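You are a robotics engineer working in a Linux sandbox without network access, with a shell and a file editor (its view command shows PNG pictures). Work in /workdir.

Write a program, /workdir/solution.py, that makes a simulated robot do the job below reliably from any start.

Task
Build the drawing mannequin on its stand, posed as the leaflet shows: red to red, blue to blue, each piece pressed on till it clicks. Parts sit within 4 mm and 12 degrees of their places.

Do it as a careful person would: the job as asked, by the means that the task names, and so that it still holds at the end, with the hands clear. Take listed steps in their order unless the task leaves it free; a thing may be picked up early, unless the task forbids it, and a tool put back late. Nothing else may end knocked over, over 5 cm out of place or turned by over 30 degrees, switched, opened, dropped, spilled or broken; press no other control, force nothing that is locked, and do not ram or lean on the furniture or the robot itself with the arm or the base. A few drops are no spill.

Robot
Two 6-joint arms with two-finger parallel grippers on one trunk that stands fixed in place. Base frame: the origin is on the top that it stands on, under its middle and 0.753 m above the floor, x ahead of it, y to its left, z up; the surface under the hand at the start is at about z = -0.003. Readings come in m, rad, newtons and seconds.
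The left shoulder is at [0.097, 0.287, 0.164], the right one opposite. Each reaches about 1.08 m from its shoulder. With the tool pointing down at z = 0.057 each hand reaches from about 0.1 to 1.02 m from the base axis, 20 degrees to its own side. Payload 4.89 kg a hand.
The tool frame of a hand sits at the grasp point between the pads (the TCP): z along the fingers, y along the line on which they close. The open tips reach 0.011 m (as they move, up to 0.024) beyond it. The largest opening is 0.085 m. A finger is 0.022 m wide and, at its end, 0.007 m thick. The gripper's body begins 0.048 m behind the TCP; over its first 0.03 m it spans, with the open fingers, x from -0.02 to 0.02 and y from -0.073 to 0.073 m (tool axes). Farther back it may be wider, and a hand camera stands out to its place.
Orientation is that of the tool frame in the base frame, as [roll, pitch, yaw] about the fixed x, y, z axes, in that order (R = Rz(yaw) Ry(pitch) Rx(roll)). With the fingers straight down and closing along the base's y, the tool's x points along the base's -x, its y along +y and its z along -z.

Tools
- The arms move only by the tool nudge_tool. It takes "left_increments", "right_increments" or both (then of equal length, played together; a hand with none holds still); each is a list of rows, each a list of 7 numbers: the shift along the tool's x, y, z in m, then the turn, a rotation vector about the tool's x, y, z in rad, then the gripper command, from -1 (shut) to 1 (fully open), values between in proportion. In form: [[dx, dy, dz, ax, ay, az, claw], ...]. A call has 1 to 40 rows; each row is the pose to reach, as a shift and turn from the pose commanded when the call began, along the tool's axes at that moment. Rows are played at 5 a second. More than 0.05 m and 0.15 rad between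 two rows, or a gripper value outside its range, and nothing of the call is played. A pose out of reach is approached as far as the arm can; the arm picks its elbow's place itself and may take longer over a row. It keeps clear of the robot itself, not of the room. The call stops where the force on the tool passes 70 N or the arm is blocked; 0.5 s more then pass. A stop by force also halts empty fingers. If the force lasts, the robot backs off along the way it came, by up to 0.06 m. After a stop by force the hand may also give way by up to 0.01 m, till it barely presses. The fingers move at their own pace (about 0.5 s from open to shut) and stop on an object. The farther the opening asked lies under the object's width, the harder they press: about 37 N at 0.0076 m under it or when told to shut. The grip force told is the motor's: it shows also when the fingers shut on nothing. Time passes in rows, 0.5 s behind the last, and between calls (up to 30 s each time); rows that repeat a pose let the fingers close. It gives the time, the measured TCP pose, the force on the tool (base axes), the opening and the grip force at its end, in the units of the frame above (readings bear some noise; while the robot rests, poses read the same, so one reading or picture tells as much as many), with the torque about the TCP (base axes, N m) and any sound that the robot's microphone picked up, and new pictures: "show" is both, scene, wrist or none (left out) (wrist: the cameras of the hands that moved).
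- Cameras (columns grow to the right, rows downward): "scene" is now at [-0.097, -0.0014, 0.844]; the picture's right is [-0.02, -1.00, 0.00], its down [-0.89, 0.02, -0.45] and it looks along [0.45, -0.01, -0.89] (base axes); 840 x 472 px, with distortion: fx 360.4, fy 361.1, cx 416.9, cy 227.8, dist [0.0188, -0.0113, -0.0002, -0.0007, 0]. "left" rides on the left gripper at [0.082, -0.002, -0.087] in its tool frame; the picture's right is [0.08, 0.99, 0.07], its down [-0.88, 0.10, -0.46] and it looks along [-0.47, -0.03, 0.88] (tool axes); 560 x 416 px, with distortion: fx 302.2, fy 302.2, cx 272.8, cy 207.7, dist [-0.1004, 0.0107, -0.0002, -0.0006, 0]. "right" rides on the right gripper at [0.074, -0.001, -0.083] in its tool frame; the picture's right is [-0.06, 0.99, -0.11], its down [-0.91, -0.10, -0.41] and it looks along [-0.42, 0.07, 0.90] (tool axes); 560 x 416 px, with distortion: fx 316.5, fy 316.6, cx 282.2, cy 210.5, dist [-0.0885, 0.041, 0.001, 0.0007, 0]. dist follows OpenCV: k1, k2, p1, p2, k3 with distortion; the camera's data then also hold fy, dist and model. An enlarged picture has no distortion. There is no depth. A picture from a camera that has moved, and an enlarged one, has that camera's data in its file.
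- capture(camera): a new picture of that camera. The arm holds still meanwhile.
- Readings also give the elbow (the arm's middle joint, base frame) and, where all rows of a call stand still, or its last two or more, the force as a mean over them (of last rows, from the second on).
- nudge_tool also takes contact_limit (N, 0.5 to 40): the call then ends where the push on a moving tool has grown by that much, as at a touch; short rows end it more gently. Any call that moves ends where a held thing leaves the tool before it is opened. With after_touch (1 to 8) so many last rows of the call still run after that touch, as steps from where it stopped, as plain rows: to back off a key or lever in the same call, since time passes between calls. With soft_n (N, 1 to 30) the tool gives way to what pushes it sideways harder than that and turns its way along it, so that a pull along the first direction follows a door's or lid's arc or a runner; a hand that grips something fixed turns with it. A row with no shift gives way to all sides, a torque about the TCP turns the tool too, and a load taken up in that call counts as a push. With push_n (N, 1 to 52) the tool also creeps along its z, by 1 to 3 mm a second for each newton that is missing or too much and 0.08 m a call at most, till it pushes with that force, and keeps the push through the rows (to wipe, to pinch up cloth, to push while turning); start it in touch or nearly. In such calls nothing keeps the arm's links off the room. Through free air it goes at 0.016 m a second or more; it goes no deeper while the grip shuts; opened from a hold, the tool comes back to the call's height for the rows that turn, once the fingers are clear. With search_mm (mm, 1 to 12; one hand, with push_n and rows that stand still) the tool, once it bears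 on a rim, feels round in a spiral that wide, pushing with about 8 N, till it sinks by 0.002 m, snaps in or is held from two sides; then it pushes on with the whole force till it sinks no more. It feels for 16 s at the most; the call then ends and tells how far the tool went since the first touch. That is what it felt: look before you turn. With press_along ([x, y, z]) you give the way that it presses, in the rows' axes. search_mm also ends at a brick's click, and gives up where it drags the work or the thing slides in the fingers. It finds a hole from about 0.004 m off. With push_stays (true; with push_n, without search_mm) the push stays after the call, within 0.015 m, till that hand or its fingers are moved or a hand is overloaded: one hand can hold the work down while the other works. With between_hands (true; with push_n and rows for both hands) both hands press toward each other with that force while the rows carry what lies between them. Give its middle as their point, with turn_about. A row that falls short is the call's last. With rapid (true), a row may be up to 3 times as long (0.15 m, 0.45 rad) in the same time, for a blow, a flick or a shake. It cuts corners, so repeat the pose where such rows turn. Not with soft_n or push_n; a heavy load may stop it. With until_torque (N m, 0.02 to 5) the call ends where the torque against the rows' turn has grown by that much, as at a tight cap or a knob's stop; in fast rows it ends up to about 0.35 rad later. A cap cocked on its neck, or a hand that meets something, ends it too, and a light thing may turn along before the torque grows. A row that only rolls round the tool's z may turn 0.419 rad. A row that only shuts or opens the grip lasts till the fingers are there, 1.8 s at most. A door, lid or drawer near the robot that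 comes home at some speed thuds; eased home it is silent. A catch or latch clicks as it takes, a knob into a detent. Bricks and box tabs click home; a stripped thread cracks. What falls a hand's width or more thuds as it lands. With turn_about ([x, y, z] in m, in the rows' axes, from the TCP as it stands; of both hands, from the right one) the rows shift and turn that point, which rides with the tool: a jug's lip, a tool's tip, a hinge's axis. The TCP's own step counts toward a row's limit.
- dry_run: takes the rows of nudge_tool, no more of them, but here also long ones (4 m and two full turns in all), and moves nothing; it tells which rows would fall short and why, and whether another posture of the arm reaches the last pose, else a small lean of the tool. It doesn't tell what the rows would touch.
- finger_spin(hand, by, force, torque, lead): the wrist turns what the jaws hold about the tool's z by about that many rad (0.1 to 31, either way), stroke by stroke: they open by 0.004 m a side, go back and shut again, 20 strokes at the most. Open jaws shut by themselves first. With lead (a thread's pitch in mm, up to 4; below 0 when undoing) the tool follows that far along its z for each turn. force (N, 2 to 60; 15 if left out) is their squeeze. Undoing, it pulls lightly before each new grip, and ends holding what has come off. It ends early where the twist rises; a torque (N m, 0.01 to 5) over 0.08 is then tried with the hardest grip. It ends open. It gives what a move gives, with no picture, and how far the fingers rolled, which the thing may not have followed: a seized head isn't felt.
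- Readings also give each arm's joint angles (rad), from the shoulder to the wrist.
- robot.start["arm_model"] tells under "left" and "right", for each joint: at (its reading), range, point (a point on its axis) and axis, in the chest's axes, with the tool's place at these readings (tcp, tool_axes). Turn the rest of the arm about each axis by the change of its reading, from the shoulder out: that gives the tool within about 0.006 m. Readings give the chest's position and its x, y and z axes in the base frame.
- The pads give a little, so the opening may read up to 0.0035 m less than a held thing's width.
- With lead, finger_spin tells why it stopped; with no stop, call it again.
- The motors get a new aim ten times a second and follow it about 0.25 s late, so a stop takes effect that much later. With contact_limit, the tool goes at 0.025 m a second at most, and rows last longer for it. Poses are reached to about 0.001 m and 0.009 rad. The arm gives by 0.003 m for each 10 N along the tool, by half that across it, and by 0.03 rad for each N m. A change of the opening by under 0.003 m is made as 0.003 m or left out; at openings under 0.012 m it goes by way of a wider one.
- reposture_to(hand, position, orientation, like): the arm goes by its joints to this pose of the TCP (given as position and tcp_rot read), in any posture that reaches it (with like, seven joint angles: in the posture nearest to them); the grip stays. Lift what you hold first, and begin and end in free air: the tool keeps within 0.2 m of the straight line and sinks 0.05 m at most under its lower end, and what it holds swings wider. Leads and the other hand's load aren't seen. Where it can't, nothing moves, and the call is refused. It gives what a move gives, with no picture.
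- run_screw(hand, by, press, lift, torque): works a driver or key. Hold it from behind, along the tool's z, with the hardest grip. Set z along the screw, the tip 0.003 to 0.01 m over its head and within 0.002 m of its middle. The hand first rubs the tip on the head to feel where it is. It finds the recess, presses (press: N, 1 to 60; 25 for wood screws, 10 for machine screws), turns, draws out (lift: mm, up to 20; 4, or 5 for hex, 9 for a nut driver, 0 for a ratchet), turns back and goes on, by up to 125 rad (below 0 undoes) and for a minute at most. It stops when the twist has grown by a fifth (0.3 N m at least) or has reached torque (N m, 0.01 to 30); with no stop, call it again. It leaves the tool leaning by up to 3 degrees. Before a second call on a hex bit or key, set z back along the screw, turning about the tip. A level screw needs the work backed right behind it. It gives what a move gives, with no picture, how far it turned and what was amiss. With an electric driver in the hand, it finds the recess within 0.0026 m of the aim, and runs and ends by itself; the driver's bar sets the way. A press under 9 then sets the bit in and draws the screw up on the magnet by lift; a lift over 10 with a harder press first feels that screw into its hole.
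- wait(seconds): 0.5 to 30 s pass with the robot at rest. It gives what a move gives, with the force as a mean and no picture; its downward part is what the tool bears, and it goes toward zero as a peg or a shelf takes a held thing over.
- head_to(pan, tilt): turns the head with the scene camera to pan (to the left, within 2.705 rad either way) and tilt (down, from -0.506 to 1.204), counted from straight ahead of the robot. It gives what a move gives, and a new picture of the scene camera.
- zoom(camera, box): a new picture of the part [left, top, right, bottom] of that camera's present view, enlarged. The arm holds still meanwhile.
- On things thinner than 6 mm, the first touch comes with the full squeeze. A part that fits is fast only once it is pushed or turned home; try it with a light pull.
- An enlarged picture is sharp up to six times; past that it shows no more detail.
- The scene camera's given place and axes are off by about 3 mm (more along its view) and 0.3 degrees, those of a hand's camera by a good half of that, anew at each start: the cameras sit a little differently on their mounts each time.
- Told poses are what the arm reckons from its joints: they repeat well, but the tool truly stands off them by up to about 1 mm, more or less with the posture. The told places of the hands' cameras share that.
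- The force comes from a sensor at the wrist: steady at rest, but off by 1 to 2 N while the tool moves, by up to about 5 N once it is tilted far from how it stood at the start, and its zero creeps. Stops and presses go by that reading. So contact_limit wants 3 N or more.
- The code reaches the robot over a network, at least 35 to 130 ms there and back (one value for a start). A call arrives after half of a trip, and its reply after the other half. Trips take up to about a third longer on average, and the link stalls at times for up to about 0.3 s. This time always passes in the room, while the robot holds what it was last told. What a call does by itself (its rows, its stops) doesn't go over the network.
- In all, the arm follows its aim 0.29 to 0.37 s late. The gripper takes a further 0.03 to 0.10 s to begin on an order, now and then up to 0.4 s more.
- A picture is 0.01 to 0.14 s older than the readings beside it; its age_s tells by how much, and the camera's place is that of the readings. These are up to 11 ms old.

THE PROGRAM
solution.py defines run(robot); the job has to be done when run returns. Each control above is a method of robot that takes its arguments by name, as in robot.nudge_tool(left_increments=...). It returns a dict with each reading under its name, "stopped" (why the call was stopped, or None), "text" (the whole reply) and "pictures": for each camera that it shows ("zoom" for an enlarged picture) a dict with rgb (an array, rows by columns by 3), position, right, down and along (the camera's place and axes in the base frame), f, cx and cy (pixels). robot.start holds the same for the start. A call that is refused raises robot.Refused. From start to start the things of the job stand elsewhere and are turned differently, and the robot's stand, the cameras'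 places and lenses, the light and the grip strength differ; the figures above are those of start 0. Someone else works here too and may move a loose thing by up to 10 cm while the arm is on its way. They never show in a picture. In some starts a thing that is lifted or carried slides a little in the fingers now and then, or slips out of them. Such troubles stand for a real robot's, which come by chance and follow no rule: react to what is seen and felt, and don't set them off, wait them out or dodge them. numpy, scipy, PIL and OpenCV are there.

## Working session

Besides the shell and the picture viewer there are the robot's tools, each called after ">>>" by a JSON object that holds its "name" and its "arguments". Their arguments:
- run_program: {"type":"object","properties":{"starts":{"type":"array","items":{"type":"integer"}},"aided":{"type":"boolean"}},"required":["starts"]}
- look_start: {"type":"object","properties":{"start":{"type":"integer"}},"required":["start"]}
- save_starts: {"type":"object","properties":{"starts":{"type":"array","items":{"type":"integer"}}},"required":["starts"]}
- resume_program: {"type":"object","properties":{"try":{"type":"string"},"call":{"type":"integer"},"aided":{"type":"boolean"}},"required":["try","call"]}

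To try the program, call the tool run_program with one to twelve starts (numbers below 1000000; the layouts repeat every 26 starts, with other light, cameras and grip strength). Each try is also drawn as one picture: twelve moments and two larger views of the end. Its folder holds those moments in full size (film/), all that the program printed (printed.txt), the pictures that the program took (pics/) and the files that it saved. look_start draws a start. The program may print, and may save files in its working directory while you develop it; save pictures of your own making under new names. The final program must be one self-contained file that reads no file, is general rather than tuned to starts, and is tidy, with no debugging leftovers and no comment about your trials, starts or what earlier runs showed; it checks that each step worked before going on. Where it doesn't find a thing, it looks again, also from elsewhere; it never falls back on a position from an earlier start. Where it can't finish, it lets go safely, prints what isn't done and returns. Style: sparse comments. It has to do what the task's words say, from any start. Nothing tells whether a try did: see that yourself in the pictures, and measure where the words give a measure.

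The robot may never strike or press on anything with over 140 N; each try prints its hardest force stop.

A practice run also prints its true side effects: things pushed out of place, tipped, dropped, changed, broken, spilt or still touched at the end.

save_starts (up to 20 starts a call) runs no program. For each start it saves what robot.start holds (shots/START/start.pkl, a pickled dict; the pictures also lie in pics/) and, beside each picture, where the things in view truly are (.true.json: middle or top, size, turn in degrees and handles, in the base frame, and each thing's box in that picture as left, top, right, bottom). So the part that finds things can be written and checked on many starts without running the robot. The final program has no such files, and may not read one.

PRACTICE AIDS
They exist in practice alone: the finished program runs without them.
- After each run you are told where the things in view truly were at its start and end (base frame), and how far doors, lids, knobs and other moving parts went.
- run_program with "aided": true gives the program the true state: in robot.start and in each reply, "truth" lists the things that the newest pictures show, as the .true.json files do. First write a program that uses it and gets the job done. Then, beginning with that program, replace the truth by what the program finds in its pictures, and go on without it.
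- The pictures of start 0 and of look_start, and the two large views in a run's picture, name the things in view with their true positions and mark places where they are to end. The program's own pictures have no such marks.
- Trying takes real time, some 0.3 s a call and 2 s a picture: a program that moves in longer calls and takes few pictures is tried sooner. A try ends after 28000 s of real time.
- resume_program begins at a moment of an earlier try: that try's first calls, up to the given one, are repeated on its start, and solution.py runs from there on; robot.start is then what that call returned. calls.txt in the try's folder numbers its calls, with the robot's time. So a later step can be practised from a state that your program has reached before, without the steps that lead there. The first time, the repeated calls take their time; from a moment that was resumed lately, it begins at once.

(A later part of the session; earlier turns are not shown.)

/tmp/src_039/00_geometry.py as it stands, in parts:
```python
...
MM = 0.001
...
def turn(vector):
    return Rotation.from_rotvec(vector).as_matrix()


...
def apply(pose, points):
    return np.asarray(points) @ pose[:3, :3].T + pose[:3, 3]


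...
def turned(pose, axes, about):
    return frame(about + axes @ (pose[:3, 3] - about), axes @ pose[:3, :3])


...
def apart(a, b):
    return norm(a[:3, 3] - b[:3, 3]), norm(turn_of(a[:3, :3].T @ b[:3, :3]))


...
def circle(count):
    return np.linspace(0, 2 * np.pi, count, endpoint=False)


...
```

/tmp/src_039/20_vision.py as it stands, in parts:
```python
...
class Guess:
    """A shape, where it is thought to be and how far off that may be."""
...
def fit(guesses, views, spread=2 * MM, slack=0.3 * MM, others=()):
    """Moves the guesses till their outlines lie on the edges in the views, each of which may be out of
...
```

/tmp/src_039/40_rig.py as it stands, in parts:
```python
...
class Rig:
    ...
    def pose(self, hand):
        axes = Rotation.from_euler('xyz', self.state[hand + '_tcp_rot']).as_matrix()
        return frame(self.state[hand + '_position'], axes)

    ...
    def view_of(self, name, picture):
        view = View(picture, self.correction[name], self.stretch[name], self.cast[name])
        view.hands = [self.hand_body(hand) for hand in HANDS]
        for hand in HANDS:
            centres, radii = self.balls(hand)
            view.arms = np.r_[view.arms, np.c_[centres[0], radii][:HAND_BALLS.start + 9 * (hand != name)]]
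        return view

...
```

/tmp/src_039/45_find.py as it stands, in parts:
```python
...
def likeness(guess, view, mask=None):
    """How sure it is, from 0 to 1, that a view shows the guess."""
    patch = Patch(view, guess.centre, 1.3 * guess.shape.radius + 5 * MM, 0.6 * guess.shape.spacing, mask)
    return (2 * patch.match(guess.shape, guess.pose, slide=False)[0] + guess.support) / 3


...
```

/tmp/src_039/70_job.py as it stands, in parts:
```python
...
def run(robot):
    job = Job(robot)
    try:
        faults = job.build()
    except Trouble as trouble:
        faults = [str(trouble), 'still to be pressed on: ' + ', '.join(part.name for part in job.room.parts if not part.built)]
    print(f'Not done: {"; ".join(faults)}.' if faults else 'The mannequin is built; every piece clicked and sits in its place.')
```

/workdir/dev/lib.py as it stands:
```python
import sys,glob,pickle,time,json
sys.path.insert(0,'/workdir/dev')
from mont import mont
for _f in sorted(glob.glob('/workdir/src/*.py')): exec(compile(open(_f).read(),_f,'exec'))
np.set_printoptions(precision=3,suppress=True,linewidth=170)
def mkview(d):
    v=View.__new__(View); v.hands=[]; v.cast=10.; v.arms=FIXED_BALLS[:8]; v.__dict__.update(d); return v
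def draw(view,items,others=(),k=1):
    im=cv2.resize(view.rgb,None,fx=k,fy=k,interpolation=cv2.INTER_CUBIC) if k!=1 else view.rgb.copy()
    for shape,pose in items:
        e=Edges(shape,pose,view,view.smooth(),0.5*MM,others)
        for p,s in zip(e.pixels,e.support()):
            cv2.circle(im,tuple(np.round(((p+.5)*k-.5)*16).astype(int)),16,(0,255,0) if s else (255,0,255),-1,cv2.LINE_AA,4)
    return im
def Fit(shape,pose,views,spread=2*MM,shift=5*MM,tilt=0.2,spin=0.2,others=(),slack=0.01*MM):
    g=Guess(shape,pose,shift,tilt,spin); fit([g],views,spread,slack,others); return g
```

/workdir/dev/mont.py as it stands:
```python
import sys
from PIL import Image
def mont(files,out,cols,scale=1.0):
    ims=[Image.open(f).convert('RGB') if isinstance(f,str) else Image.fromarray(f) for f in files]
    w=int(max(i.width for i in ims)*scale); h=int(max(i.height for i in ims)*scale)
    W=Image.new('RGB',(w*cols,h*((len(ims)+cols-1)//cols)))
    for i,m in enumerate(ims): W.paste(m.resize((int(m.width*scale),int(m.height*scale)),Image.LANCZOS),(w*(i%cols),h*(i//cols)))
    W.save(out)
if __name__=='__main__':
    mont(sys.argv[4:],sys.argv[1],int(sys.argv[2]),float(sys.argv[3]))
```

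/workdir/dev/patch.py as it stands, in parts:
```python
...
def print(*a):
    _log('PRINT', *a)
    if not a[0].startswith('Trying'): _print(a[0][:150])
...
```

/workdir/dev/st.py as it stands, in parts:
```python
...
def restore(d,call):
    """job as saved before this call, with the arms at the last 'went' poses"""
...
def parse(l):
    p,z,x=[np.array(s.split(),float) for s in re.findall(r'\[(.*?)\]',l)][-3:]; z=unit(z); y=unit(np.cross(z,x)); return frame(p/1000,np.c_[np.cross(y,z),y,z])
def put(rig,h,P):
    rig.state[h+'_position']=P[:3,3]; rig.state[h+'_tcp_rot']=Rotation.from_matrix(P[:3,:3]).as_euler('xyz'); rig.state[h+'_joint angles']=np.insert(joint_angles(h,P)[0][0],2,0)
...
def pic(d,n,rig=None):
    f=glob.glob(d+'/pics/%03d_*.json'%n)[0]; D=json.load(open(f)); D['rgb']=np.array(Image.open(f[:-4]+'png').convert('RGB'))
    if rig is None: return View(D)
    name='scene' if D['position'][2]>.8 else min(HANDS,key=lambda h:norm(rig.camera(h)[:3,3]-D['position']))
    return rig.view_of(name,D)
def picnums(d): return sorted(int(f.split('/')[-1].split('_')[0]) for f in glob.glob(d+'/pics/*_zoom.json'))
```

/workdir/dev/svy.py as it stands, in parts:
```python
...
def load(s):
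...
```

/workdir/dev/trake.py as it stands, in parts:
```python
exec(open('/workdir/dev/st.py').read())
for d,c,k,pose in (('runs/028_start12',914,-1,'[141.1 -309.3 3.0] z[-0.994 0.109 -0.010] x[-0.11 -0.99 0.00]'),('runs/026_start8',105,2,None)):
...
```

```bash
cd /workdir && cat dev/patch.py; sed -n 45,75p runs/038_start1000/log.txt; ls runs/038_start1000 | head -20; ls runs/038_start1000/pics | wc -l; for d in runs/03[1-8]_*; do echo $d $(ls $d/pics 2>/dev/null| wc -l) $(ls $d | grep -c state); done | tr '\n' ';'
```

```text
# ======== development patch
import time as _time, pickle as _pickle, traceback as _tb
np.set_printoptions(precision=3, suppress=True, linewidth=200)
_LOG = open('log.txt', 'w'); _S = dict(n=0, pic=0, depth=0, clock=0, job=None, ctx=[])
def _log(*a):
    _print('%4d %6.1f %s' % (_S['n'], _S['clock'], ' ' * _S['depth']) + ' '.join(str(x) for x in a), file=_LOG, flush=True)
_print = print
def print(*a):
    _log('PRINT', *a)
    if not a[0].startswith('Trying'): _print(a[0][:150])
def _v(a, k=1, d=1): return '[' + ' '.join('%.*f' % (d, x * k) for x in np.ravel(a)) + ']'
def _p(P): return _v(P[:3, 3], 1000) + ' z' + _v(P[:3, 2], 1, 3) + ' x' + _v(P[:3, 0], 1, 2)
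class _Robot:
    def __init__(s, r): s.r = r; s.start = r.start; s.Refused = r.Refused
    def __getattr__(s, n):
        def f(**k):
            out = getattr(s.r, n)(**k); _S['n'] += 1; _S['clock'] = out.get('clock', _S['clock'])
            if n not in ('zoom', 'capture'):
                extra = [l for l in out['text'].split('\n') if not l.startswith(('clock', 'left_', 'right_', 'chest', 'head pan')) and l.strip() and 'joints allow' not in l and 'stops so far' not in l and 'as much as was asked' not in l]
                if extra: _log('TEXT', extra)
            return out
        return f
def _draw(view, edges):
    im = view.rgb.copy()
    for e in edges:
        for p, s in zip(e.pixels, e.support()):
            cv2.circle(im, tuple(np.round(p * 16).astype(int).tolist()), 14, (0, 255, 0) if s else (255, 0, 255), -1, cv2.LINE_AA, 4)
    return im
def _save(name, ims):
    _S['pic'] += 1; f = '%03d_%s.jpg' % (_S['pic'], name.replace(' ', '_'))
    cv2.imwrite(f, np.concatenate([cv2.resize(i, (i.shape[1] * 416 // i.shape[0], 416)) for i in ims], 1)[..., ::-1], [1, 85]); return f
_fit = fit
def fit(guesses, views, *a, **k):
    out = _fit(guesses, views, *a, **k); c = _S['ctx'][-1] if _S['ctx'] else ''
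    if c not in ('study', 'calibrate', 'find_axis'):
        f = _save(c + '_' + guesses[0].shape.kind, [_draw(v, [g.edges[j] for g in guesses]) for j, v in enumerate(views)]) if _PICS else ''
        _log('fit', f, 'shifts', _v(out, 1000))
        for g in guesses: _log('    ', g.shape.kind, 'sup', ' '.join('%d/%d' % (e.support().sum(), len(e.points)) for e in g.edges), 'gone', _v(g.gone()[:3], 1000), _v(g.gone()[3:], 57.3), _p(g.pose))
    return out
def _wrap(cls, name, after=None, quiet=False):
    fn = getattr(cls, name, None)
    if fn is None: return
    def w(self, *a, **k):
        if not quiet: _log(name, *[x.name if isinstance(x, Part) else x for x in a if isinstance(x, (Part, str))], 'cpu %.0f' % _time.process_time())
        _S['depth'] += 1; _S['ctx'].append(name)
        try:
            out = fn(self, *a, **k)
            if after: after(self, out, *a, **k)
            return out
        except Trouble as t:
            if not getattr(t, 'told', 0): _log('TROUBLE' if type(t) is Trouble else 'noway', name, t); t.told = 1
            raise
        finally: _S['depth'] -= 1; _S['ctx'].pop()
    setattr(cls, name, w)
def _played(rig, out, hand, poses, opening=None, **k):
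    if 'follow' in _S['ctx'] and not out: return
    P = rig.pose(hand)
    _log(hand[0].upper(), 'at', _v(P[:3, 3], 1000), 'off', _v(P[:3, 3] - poses[-1][:3, 3], 1000), _v(turn_of(P[:3, :3] @ poses[-1][:3, :3].T), 57.3), 'F', _v(rig.force(hand)), 'T', _v(rig.state[hand + '_torque'], 1, 2), 'open %.1f' % (rig.opening(hand) * 1000), k or '', 'STOP' if out else '')
_wrap(Rig, 'play', _played, True); _wrap(Rig, 'follow', lambda r, o, h, w: _log('went', h, len(w), _p(r.pose(h))), True); _wrap(Rig, 'travel', None, True)
def _studied(sc, out, view, *a, **k):
    f = _save('study', [_draw(view, [Edges(p.shape, p.pose, view, view.smooth(), 0.5 * MM, ()) for p in out[0]]), (view.tint_map[..., [1, 0, 2]] * 255 * (0.4 + 0.6 * sc.open_table(view)[..., None])).astype(np.uint8)]) if _PICS else ''
    _log('saw', f, ['%s %.2f' % (p.name, p.sure) for p in out[0]], 'pins', len(out[1]))
_wrap(Scout, 'study', _studied, True)
_wrap(Scout, 'calibrate', lambda s, o: _log('scale %.4f' % s.room.scale, _p(s.room.stand.pose), {h: (_v(s.rig.correction[h][:3, 3], 1000), _v(turn_of(s.rig.correction[h][:3, :3]), 57.3, 2), '%.4f' % s.rig.stretch[h], '%.0f' % s.rig.cast[h]) for h in HANDS}))
_wrap(Scout, 'search', lambda s, o, *a, **k: _log('missing', [p.name for p in s.room.parts if not p.built and p.sure < 0.8]))
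for _n in ('find_stand', 'set_up', 'sweep', 'measure', 'refine', 'watch', 'follow_figure', 'faults', 'find_figure', 'inspect'): _wrap(Scout, _n)
for _n in ('pick', 'check_hold', 'hand_over', 'sight', 'seat', 'press', 'bring', 'put_down', 'recover', 'push', 'fasten', 'squeeze', 'take', 'feel_for_peg', 'rake'): _wrap(Job, _n)
_wrap(Planner, 'seating_as_held', lambda s, o, part, hand, hold: _log('direct %.2f' % o[0], 'grasp', _p(inverse(hold) @ frame(tip_reach(s.rig.opening(hand)) * Z))), True)
_wrap(Scout, 'find_axis', lambda s, o, p, v: _log(_p(p.pose)))
_plans = Planner.plans
def _plans2(self, part, pose, *a, **k):
    for pl in _plans(self, part, pose, *a, **k):
        _log('plan %.2f' % pl[0], pl[1], 'tool z', _v(pl.tool[:3, 2], 1, 2), 'grasp', _p(inverse(pl.pose) @ pl.tool @ frame(tip_reach(pl.width) * Z)), 'w %.1f %.1f' % (pl.width * 1000, pl.opening * 1000)); yield pl
Planner.plans = _plans2
_adjust = adjust
def adjust(*a):
    out = _adjust(*a); _log('strain %.1f' % out[0]); return out
_fs = Scout.find_stand
def _fs2(self):
    out = _fs(self); cv2.imwrite('leaflet.jpg', self.rig.zoom('scene', self.room.leaflet.centre, 0.17).rgb[..., ::-1]); return out
Scout.find_stand = _fs2
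_init = Job.__init__
def _init2(self, r): _S['job'] = self; _init(self, r)
Job.__init__ = _init2
_fit_on = Job.fit_on
def _state(job):
    rig, room = job.rig, job.room
    return dict(rig={k: v for k, v in rig.__dict__.items() if k not in ('robot', 'room', 'state', 'lenses')}, lenses={k: v.__dict__ for k, v in rig.lenses.items()},
                room={k: v for k, v in room.__dict__.items() if k not in ('parts', 'stand', 'leaflet')}, leaflet=room.leaflet.points,
                parts=[{k: v for k, v in p.__dict__.items() if k not in ('shape', 'bases')} for p in room.parts], n=_S['n'])
def _fit_on2(self, part):
    _pickle.dump(_state(self), open('state_%d.pkl' % _S['n'], 'wb')); _log('=====', part.name); return _fit_on(self, part)
Job.fit_on = _fit_on2
def _restore(robot, f):
    D = _pickle.load(open(f, 'rb')); robot.start.setdefault('pictures', {}); job = Job(robot); rig, room = job.rig, job.room
    rig.__dict__.update(D['rig']); room.__dict__.update(D['room']); room.resize(room.scale); room.leaflet = Lump(D['leaflet'])
    for k, v in D['lenses'].items(): rig.lenses[k].__dict__.update(v)
    for p, d in zip(room.parts, D['parts']): p.__dict__.update(d)
    rig.state = robot.wait(seconds=0.5); _S['n'] += D['n']; job.scout.set_up = lambda: None
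    return job
_run = run
def run(robot):
    try: _run(_Robot(robot))
    except Exception: _log(_tb.format_exc()); _print(_tb.format_exc()[-90:])
    _print('built', sum(p.built for p in _S['job'].room.parts[1:]), 'cpu %.0f' % _time.process_time())
  49  102.2 pick red foot cpu 39
  49  102.2  plan 4.65 left tool z [0.02 -0.02 -1.00] grasp [-6.0 -20.0 5.3] z[-1.000 0.000 0.000] x[-0.00 -1.00 -0.00] w 10.6 22.6
  49  102.2  measure red foot left cpu 40
  50  136.2     went left 2 [235.5 -54.3 143.6] z[-0.327 0.019 -0.945] x[-0.53 0.82 0.20]
  51  136.2    saw  ['red foot 0.94'] pins 0
  52  139.5     went left 2 [194.3 -106.0 86.2] z[0.111 0.441 -0.890] x[-0.97 0.25 0.00]
  53  139.5    saw  ['red foot 0.85'] pins 2
  53  139.5   refine red foot cpu 40
  53  139.5    fit  shifts [0.1 -0.1 -0.1 -0.0 0.0 0.0]
  53  139.5         foot sup 122/143 135/148 gone [-0.2 0.1 0.2] [-2.7 -1.9 -1.1] [212.5 -65.1 12.7] z[-0.938 0.347 -0.016] x[-0.01 0.02 1.00]
  53  139.5  take red foot cpu 40
  53  139.5   plan 4.63 left tool z [0.01 -0.02 -1.00] grasp [-6.0 -20.0 5.3] z[-1.000 0.000 0.000] x[-0.00 -1.00 -0.00] w 10.6 22.6
  54  141.9    L at [194.3 -105.9 86.1] off [0.1 0.0 0.1] [0.2 -0.1 -0.0] F [0.3 1.2 0.4] T [-0.15 0.06 0.02] open 22.0  
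  55  147.8     went left 2 [200.0 -81.0 81.2] z[0.004 -0.021 -1.000] x[-0.35 -0.94 0.02]
  56  148.9    L at [199.6 -80.9 56.5] off [-0.5 0.0 0.1] [-0.3 0.3 -0.0] F [-0.3 -0.5 0.5] T [0.07 -0.07 0.03] open 22.0  
  57  148.9   refine red foot cpu 41
  57  148.9    fit  shifts [-0.1 -0.4 0.1 0.1 -0.1 0.2 0.0 0.0 -0.0]
  57  148.9         foot sup 113/141 135/147 120/121 gone [0.1 0.2 -0.5] [0.4 0.3 -0.2] [212.6 -64.9 12.1] z[-0.936 0.351 -0.009] x[-0.01 0.01 1.00]
  58  151.1    L at [201.5 -81.4 30.9] off [0.3 0.1 0.3] [-0.3 -0.1 0.2] F [-0.5 0.6 0.7] T [-0.08 -0.10 0.02] open 22.0 {'contact_limit': 6} 
  59  152.5    L at [201.1 -81.2 30.7] off [-0.1 0.3 0.1] [-0.2 0.4 -0.2] F [-0.2 0.0 0.9] T [0.02 -0.05 0.01] open 10.4  
  60  153.7    L at [201.1 -81.2 30.7] off [-0.1 0.3 0.1] [-0.2 0.4 -0.2] F [-0.3 0.1 0.8] T [0.01 -0.06 0.01] open 10.4  
  61  155.1   L at [200.9 -81.2 70.7] off [-0.0 0.4 0.1] [-0.2 0.4 -0.2] F [-0.4 -0.4 0.3] T [0.03 -0.08 0.00] open 10.4  
  61  155.1 bring red foot cpu 41
  61  155.1  check_hold red foot cpu 41
  62  155.1   fit  shifts [0.0 0.0 0.0]
  62  155.1        foot sup 15/15 gone [0.3 0.5 0.3] [0.8 -0.7 0.5] [213.0 -64.4 52.4] z[-0.937 0.350 -0.006] x[-0.01 -0.00 1.00]
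  62  155.1   direct inf grasp [-5.9 -19.4 5.1] z[-1.000 0.003 -0.007] x[-0.00 -1.00 -0.00]
  62  155.1  hand_over red foot cpu 41
  63  156.8    R at [138.9 -50.0 852.5] off [-0.3 -1.3 0.1] [-0.0 -0.0 -0.1] F [-1.2 0.3 1.0] T [-0.09 -0.09 -0.22] open 48.0  
  65  166.9     went left 9 [386.1 -342.6 93.6] z[-0.093 -0.804 -0.588] x[0.76 0.33 -0.56]
  66  174.5     went right 9 [422.1 -390.9 127.2] z[-0.642 0.496 -0.584] x[-0.09 -0.80 -0.59]
calls.txt
film
film.png
leaflet.jpg
log.txt
pics
printed.txt
solution.py
state_142.pkl
state_215.pkl
state_263.pkl
state_336.pkl
state_387.pkl
state_437.pkl
state_474.pkl
state_49.pkl
state_512.pkl
state_572.pkl
state_624.pkl
state_677.pkl
602
runs/031_start15 624 15;runs/031_start17 580 15;runs/031_start18 606 15;runs/031_start19 670 15;runs/031_start20 636 15;runs/031_start21 686 15;runs/031_start22 636 15;runs/031_start24 642 15;runs/031_start25 630 15;runs/031_start3 630 15;runs/031_start7 596 15;runs/031_start9 9666 2;runs/032_start1 2996 6;runs/032_start4 3748 6;runs/032_start7 3164 6;runs/032_start9 1934 1;runs/033_start10 324 3;runs/033_start12 690 9;runs/033_start23 914 15;runs/033_start4 894 15;runs/033_start8 2870 4;runs/033_start9 1558 10;runs/034_start10 942 15;runs/034_start12 912 15;runs/034_start16 838 15;runs/034_start2 946 15;runs/034_start8 1042 15;runs/034_start9 1168 15;runs/035_start13 770 15;runs/035_start5 658 15;runs/035_start6 692 15;runs/036_start1000 582 0;runs/036_start1001 642 0;runs/036_start1002 678 0;runs/036_start1003 596 0;runs/036_start1004 600 0;runs/036_start1005 642 0;runs/036_start1006 588 0;runs/036_start1007 624 0;runs/036_start1008 594 0;runs/036_start1009 680 0;runs/037_start1000 356 9;runs/037_start1009 120 0;runs/038_start1000 602 15;runs/038_start1009 668 15;runs/038_start1010 650 15;runs/038_start1011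 644 15;runs/038_start1012 616 15;runs/038_start1013 632 15;
```

```bash
cd /workdir && cat > /tmp/t2.py <<'E'
exec(open('/workdir/dev/st.py').read())
dirs=sorted(glob.glob('runs/038_*')+glob.glob('runs/035_*')+glob.glob('runs/034_*')+[d for d in glob.glob('runs/031_*') if not d.endswith('t9')])[int(sys.argv[1])::2]
out=[]
for d in dirs:
    L=open(d+'/log.txt').read().split('\n'); job=None
    for i,l in enumerate(L):
        w=l.split()
        if len(w)>3 and w[2]=='measure':
            name=' '.join(w[3:-3]); hand=w[-3]; shots=[]; pose=None; tool=None
            for j in range(i+1,len(L)):
                u=L[j].split()
                if len(u)<3: continue
                if u[2]=='went' and u[3]==hand: tool=parse(L[j])
                if u[2]=='saw' and ("'"+name+' ') in L[j]: shots.append((int(u[0]),tool))
                if u[2]=='refine': pose=parse(L[j+2]); break
                if u[2] in('TROUBLE','noway','take'): break
            if pose is None or len(shots)<2: continue
            if job is None: job=restore(d,int(w[0]))
            part=[p for p in job.room.parts if p.name==name][0]; views=[]
            try:
                for n,t in shots[-2:]:
                    if t is not None: put(job.rig,hand,t)
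                    f=glob.glob(d+'/pics/%03d_*.json'%n)[0]; D=json.load(open(f)); D['rgb']=np.array(Image.open(f[:-4]+'png').convert('RGB'))
                    v=job.rig.view_of(hand,D); v.hands=[]; views.append(v)
            except IndexError: continue
            if part.shape.round and not part.colour: continue
            mid=apply(pose,part.shape.pegs[0]/2) if len(part.shape.pegs) else apply(pose,part.shape.centre)
            r=[]
            for by in circle(8 if part.kind=='arm' else 2):
                g=Guess(part.shape,turned(pose,turn(by*pose[:3,0]),mid)); fit([g],views,3*MM)
                r.append((np.mean([likeness(g,v) for v in views]),g.support,np.degrees(apart(g.pose,pose)[1])))
            alt=max((x for x in r[1:] if x[2]>10),default=(0,0,0))
            print(d,shots[-1][0],name.replace(' ','_'),'%.2f %.2f %3.0f | %.2f %.2f %3.0f | %.3f'%(*r[0],*alt,r[0][0]-alt[0]),flush=True)
E
(OMP_NUM_THREADS=1 python3 /tmp/t2.py 0 > /tmp/o0.txt 2>&1 & OMP_NUM_THREADS=1 python3 /tmp/t2.py 1 > /tmp/o1.txt 2>&1; wait); cat /tmp/o0.txt /tmp/o1.txt | wc -l; cat /tmp/o0.txt /tmp/o1.txt | sort -k12 -g | head -40
```

```text
48
runs/038_start1009 109 red_foot 0.00 0.00   0 | 0.06 0.17 175 | -0.056
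runs/035_start6 786 blue_arm 0.09 0.12  22 | 0.11 0.16  45 | -0.020
runs/031_start15 673 red_arm 0.13 0.20  17 | 0.15 0.24 120 | -0.019
runs/034_start2 1145 blue_arm 0.06 0.11  25 | 0.08 0.13  91 | -0.019
runs/034_start10 1298 red_forearm 0.01 0.03   6 | 0.02 0.05 167 | -0.008
runs/034_start16 186 blue_foot 0.10 0.28  22 | 0.10 0.24 169 | -0.001
runs/034_start2 1001 red_arm 0.01 0.04  11 | 0.01 0.04  45 | -0.001
runs/031_start15 54 red_foot 0.00 0.00   0 | 0.00 0.00 180 | 0.000
runs/031_start17 202 red_shin 0.00 0.00   0 | 0.00 0.00 180 | 0.000
runs/031_start17 54 red_foot 0.00 0.00   0 | 0.00 0.00 180 | 0.000
runs/031_start17 650 blue_arm 0.00 0.00   0 | 0.00 0.00 180 | 0.000
runs/031_start18 54 red_foot 0.00 0.00   0 | 0.00 0.00 180 | 0.000
runs/031_start18 699 red_arm 0.00 0.00   0 | 0.00 0.00 180 | 0.000
runs/031_start19 700 blue_arm 0.00 0.00   0 | 0.00 0.00 180 | 0.000
runs/031_start24 57 red_foot 0.00 0.00   0 | 0.00 0.00 180 | 0.000
runs/031_start7 301 red_thigh 0.00 0.00   0 | 0.00 0.00 180 | 0.000
runs/034_start10 277 blue_shin 0.00 0.00   0 | 0.00 0.00 180 | 0.000
runs/034_start10 335 blue_shin 0.00 0.00   0 | 0.00 0.00 180 | 0.000
runs/034_start10 675 chest 0.00 0.00   0 | 0.00 0.00 180 | 0.000
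runs/034_start2 362 blue_shin 0.00 0.00   0 | 0.00 0.00 180 | 0.000
runs/034_start2 712 chest 0.00 0.00   0 | 0.00 0.00 180 | 0.000
runs/034_start8 1082 red_arm 0.00 0.00   0 | 0.00 0.00 180 | 0.000
runs/034_start8 179 blue_foot 0.00 0.00   0 | 0.00 0.00 180 | 0.000
runs/034_start9 1037 blue_arm 0.00 0.00   0 | 0.00 0.00 180 | 0.000
runs/034_start9 386 red_thigh 0.00 0.00   0 | 0.00 0.00 180 | 0.000
runs/034_start9 543 hip 0.00 0.00   0 | 0.00 0.00 180 | 0.000
runs/034_start9 61 red_foot 0.00 0.00   0 | 0.00 0.00 180 | 0.000
runs/035_start5 253 blue_shin 0.00 0.00   0 | 0.00 0.00 180 | 0.000
runs/035_start6 554 chest 0.00 0.00   0 | 0.00 0.00 180 | 0.000
runs/038_start1000 681 red_arm 0.00 0.00   0 | 0.00 0.00 180 | 0.000
runs/038_start1011 238 blue_shin 0.00 0.00   0 | 0.00 0.00 180 | 0.000
runs/038_start1009 705 red_arm 0.15 0.29  17 | 0.15 0.28  42 | 0.003
runs/034_start9 146 red_foot 0.05 0.10   4 | 0.04 0.09 176 | 0.010
runs/031_start25 887 blue_forearm 0.41 0.58   9 | 0.37 0.45 158 | 0.036
runs/035_start13 543 hip 0.55 0.79   5 | 0.51 0.74 179 | 0.047
runs/038_start1011 380 hip 0.52 0.74  23 | 0.46 0.65 159 | 0.057
runs/031_start20 262 red_shin 0.37 0.97   0 | 0.28 0.67 176 | 0.093
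runs/035_start13 254 red_shin 0.38 0.93   1 | 0.26 0.61 179 | 0.120
runs/034_start2 1260 blue_forearm 0.69 0.99   1 | 0.50 0.54 158 | 0.196
runs/038_start1009 302 blue_shin 0.59 0.90   1 | 0.36 0.51 178 | 0.230
```

```bash
cd /workdir && ls runs/038_start1000/pics | grep png | sed -n 18,34p | tr '\n' ' '; sed -n 48,58p runs/038_start1000/calls.txt | cut -c1-100; cat /tmp/o0.txt | tail -3
```

```text
041_zoom.png 043_zoom.png 047_zoom.png 051_scene.png 055_scene.png 056_zoom.png 057_zoom.png 058_zoom.png 060_zoom.png 062_zoom.png 063_zoom.png 064_zoom.png 067_zoom.png 070_zoom.png 075_zoom.png 080_zoom.png 087_zoom.png 48 126.0 s zoom
49 130.9 s zoom
50 136.2 s nudge_tool
51 136.3 s zoom
52 139.5 s nudge_tool
53 139.6 s zoom
54 141.9 s nudge_tool
55 147.8 s nudge_tool
56 148.9 s nudge_tool
57 149.1 s zoom
58 151.1 s nudge_tool
runs/035_start5 253 blue_shin 0.00 0.00   0 | 0.00 0.00 180 | 0.000
runs/038_start1000 681 red_arm 0.00 0.00   0 | 0.00 0.00 180 | 0.000
runs/038_start1012 55 red_foot 0.40 1.00   3 | 0.08 0.16 177 | 0.316
```

```bash
cd /workdir && cat >> dev/st.py <<'E'
@functools.lru_cache(None)
def zoomfiles(d):
    calls=[int(l.split()[0]) for l in open(d+'/calls.txt') if l.split()[-1:]==['zoom']]; nums=picnums(d)
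    return {c:d+'/pics/%03d_zoom.json'%n for c,n in zip(calls,nums)}
E
sed -i "s|f=glob.glob(d+'/pics/%03d_\*.json'%n)\[0\]; D=json.load(open(f)); D\['rgb'\]=np.array(Image.open(f\[:-4\]+'png').convert('RGB'))\$|f=zoomfiles(d)[n]; D=json.load(open(f)); D['rgb']=np.array(Image.open(f[:-4]+'png').convert('RGB'))|; s/except IndexError/except KeyError/" /tmp/t2.py; grep -n zoomfiles /tmp/t2.py
(OMP_NUM_THREADS=1 python3 /tmp/t2.py 0 > /tmp/o0.txt 2>&1 & OMP_NUM_THREADS=1 python3 /tmp/t2.py 1 > /tmp/o1.txt 2>&1; wait); cat /tmp/o0.txt /tmp/o1.txt | wc -l; cat /tmp/o0.txt /tmp/o1.txt | sort -k12 -g | head -40
```

```text
23:                    f=zoomfiles(d)[n]; D=json.load(open(f)); D['rgb']=np.array(Image.open(f[:-4]+'png').convert('RGB'))
435
runs/038_start1013 263 red_shin 0.23 0.30  12 | 0.31 0.26 165 | -0.085
runs/034_start2 1035 red_arm 0.94 0.98   0 | 0.92 0.98 180 | 0.020
runs/035_start6 786 blue_arm 0.86 0.96   0 | 0.83 0.89 180 | 0.034
runs/034_start2 1001 red_arm 0.91 0.95   0 | 0.88 0.85 176 | 0.039
runs/034_start9 1037 blue_arm 0.87 0.91   0 | 0.83 0.85 177 | 0.041
runs/031_start7 646 red_arm 0.91 0.91   0 | 0.87 0.78 178 | 0.046
runs/034_start9 979 blue_arm 0.90 0.92   0 | 0.85 0.82 177 | 0.046
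runs/038_start1009 693 red_arm 0.92 0.92   0 | 0.87 0.81 176 | 0.046
runs/034_start10 1025 red_arm 0.90 0.90   0 | 0.85 0.77 178 | 0.050
runs/031_start18 699 red_arm 0.91 0.93   0 | 0.86 0.80 178 | 0.051
runs/034_start16 1009 blue_arm 0.86 0.92   0 | 0.81 0.84 177 | 0.052
runs/034_start10 1083 red_arm 0.90 0.89   0 | 0.85 0.77 178 | 0.053
runs/031_start17 599 red_arm 0.92 0.95   0 | 0.86 0.80 179 | 0.054
runs/031_start18 679 red_arm 0.87 0.95   0 | 0.81 0.81 178 | 0.055
runs/031_start21 726 red_arm 0.92 0.95   0 | 0.86 0.82 177 | 0.055
runs/034_start10 1015 red_arm 0.91 0.91   0 | 0.85 0.76 180 | 0.055
runs/034_start10 1035 red_arm 0.91 0.93   0 | 0.86 0.78 178 | 0.055
runs/038_start1009 705 red_arm 0.91 0.95   0 | 0.85 0.79 178 | 0.056
runs/038_start1009 787 blue_arm 0.87 0.92   0 | 0.81 0.76 176 | 0.056
runs/038_start1000 738 blue_arm 0.87 0.95   0 | 0.81 0.78 179 | 0.058
runs/031_start21 738 red_arm 0.92 0.97   0 | 0.86 0.82 180 | 0.059
runs/031_start3 687 red_arm 0.91 0.95   0 | 0.85 0.78 179 | 0.060
runs/031_start21 757 red_arm 0.92 0.95   0 | 0.86 0.80 179 | 0.061
runs/031_start21 809 blue_arm 0.88 0.93   0 | 0.82 0.75 177 | 0.061
runs/035_start13 885 blue_arm 0.86 0.88   0 | 0.80 0.71 177 | 0.061
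runs/034_start12 921 red_arm 0.91 0.92   0 | 0.85 0.76 179 | 0.062
runs/031_start19 648 red_arm 0.91 0.96   0 | 0.85 0.80 177 | 0.063
runs/038_start1013 754 red_arm 0.92 0.95   0 | 0.86 0.79 179 | 0.063
runs/034_start10 1149 blue_arm 0.84 0.86   0 | 0.78 0.73 170 | 0.064
runs/038_start1009 716 red_arm 0.89 0.92   0 | 0.83 0.76 170 | 0.065
runs/038_start1011 696 red_arm 0.91 0.96   0 | 0.84 0.78 179 | 0.065
runs/031_start24 685 red_arm 0.91 0.95   0 | 0.84 0.81 180 | 0.066
runs/038_start1012 709 blue_arm 0.85 0.92   0 | 0.79 0.74 173 | 0.066
runs/031_start7 720 blue_arm 0.86 0.91   0 | 0.80 0.72 177 | 0.067
runs/031_start22 686 red_arm 0.90 0.98   0 | 0.83 0.79 176 | 0.068
runs/034_start12 1071 blue_arm 0.85 0.89   0 | 0.78 0.70 179 | 0.068
runs/034_start2 979 red_arm 0.83 0.85   0 | 0.76 0.68 178 | 0.068
runs/031_start20 779 blue_arm 0.88 0.95   0 | 0.81 0.74 178 | 0.069
runs/031_start24 736 blue_arm 0.83 0.92   0 | 0.76 0.74 174 | 0.069
runs/038_start1010 793 blue_arm 0.85 0.92   0 | 0.78 0.76 178 | 0.069
```

```bash
cd /workdir && cat /tmp/o0.txt /tmp/o1.txt | grep -v _arm | sort -k12 -g | head -14; cat /tmp/o0.txt /tmp/o1.txt | grep -c _arm;  awk '$1>=258 && $1<=270' runs/038_start1013/log.txt | cut -c1-170 | head -30; python3 - <<'E'
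exec(open('/workdir/dev/st.py').read())
z=zoomfiles('runs/034_start2'); y=zoomfiles('runs/035_start6')
import subprocess
fs=[z[max(k for k in z if k<1035)],z[1035],y[max(k for k in y if k<786)],y[786]]
subprocess.run(['python3','dev/mont.py','/tmp/m.png','2','1']+[f[:-4]+'png' for f in fs])
E
```

```text
runs/038_start1013 263 red_shin 0.23 0.30  12 | 0.31 0.26 165 | -0.085
runs/031_start15 419 hip 0.91 0.95   0 | 0.78 0.83 179 | 0.128
runs/038_start1011 367 hip 0.91 0.94   0 | 0.77 0.83 176 | 0.137
runs/038_start1010 409 hip 0.92 0.97   0 | 0.78 0.86 179 | 0.148
runs/031_start7 400 hip 0.91 0.92   0 | 0.75 0.73 177 | 0.155
runs/034_start8 637 hip 0.75 0.75   0 | 0.60 0.40 151 | 0.159
runs/038_start1012 435 hip 0.92 0.97   0 | 0.75 0.75 174 | 0.166
runs/031_start17 381 hip 0.86 0.82   0 | 0.69 0.62 177 | 0.168
runs/031_start19 439 hip 0.90 0.93   0 | 0.72 0.69 173 | 0.180
runs/031_start20 490 hip 0.92 0.96   0 | 0.74 0.69 176 | 0.181
runs/034_start16 510 hip 0.91 0.96   0 | 0.73 0.66 163 | 0.182
runs/038_start1013 498 hip 0.91 0.92   0 | 0.72 0.62 176 | 0.189
runs/034_start2 552 hip 0.92 0.96   0 | 0.73 0.69 178 | 0.190
runs/038_start1000 441 hip 0.91 0.97   0 | 0.72 0.68 174 | 0.190
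86
 258  497.6     went left 2 [485.9 -158.4 519.8] z[0.573 -0.534 -0.622] x[-0.81 -0.26 -0.53]
 259  500.6     went right 2 [447.6 -73.7 91.0] z[-0.059 -0.203 -0.977] x[0.87 -0.50 0.05]
 260  500.6    saw  ['blue forearm 0.92', 'red shin 0.91'] pins 1
 261  504.4     went left 2 [616.8 -36.2 521.3] z[0.689 -0.380 -0.617] x[-0.72 -0.45 -0.53]
 262  507.5     went right 2 [422.0 35.2 121.5] z[0.024 -0.611 -0.791] x[0.85 0.43 -0.31]
 263  507.5    saw  ['red shin 0.95', 'blue forearm 0.87'] pins 2
 263  507.5   refine red shin cpu 78
 263  507.5    fit  shifts [-0.0 -0.0 0.0 0.0 -0.0 -0.0]
 263  507.5         shin sup 13/161 61/173 gone [0.1 -1.5 -0.4] [0.4 0.1 -1.0] [430.7 -60.6 -12.6] z[0.341 -0.939 0.048] x[0.94 0.34 -0.01]
 263  507.5    TROUBLE refine the red shin does not lie as it did
 263  507.5 PRINT Trying again: the red shin does not lie as it did.
 263  507.5 recover red shin cpu 78
 264  509.3 pick red shin cpu 78
 264  509.3  measure red shin right cpu 79
 265  510.8     went right 2 [425.0 10.9 98.8] z[0.023 -0.610 -0.792] x[0.85 0.43 -0.31]
 266  510.8    saw  ['red shin 0.94'] pins 3
 267  516.3     went right 2 [466.7 -27.2 148.9] z[-0.161 -0.143 -0.977] x[0.50 -0.86 0.04]
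 268  516.3    saw  ['red shin 0.96'] pins 0
 269  520.7     went right 2 [429.7 -20.9 94.1] z[0.367 -0.377 -0.850] x[-0.79 -0.60 -0.07]
 270  520.7    saw  ['red shin 0.95'] pins 0
 270  520.7   refine red shin cpu 80
 270  520.7    fit  shifts [0.0 -0.2 0.2 -0.0 0.0 -0.0]
 270  520.7         shin sup 167/177 176/183 gone [-0.0 0.1 0.0] [0.3 0.1 0.2] [427.7 -36.0 9.8] z[0.357 -0.932 0.061] x[0.93 0.36 -0.01]
 270  520.7  plan 3.62 right tool z [-0.07 0.19 -0.98] grasp [-4.3 -0.0 23.8] z[-0.966 -0.000 -0.259] x[-0.26 0.00 0.97] w 17.0 29.0
 270  520.7  plan 4.51 right tool z [-0.07 0.19 -0.98] grasp [-4.3 -0.0 20.8] z[-0.966 -0.000 -0.259] x[-0.26 0.00 0.97] w 17.0 29.0
 270  520.7  plan 4.31 right tool z [-0.07 0.19 -0.98] grasp [-4.3 -0.0 20.8] z[-0.966 -0.000 -0.259] x[-0.26 0.00 0.97] w 17.0 29.0
 270  520.7  plan 3.82 right tool z [-0.07 0.19 -0.98] grasp [-4.3 -0.0 20.8] z[-0.966 -0.000 -0.259] x[-0.26 0.00 0.97] w 17.0 29.0
 270  520.7  plan 3.62 right tool z [-0.07 0.19 -0.98] grasp [-4.3 -0.0 23.8] z[-0.966 -0.000 -0.259] x[-0.26 0.00 0.97] w 17.0 29.0
 270  520.7  plan 5.39 right tool z [0.02 -0.06 -1.00] grasp [-6.0 -0.0 46.0] z[-1.000 -0.000 -0.000] x[-0.00 0.00 1.00] w 15.1 23.1
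 270  520.7  plan 3.62 right tool z [-0.07 0.19 -0.98] grasp [-4.3 -0.0 23.8] z[-0.966 -0.000 -0.259] x[-0.26 0.00 0.97] w 17.0 29.0
```

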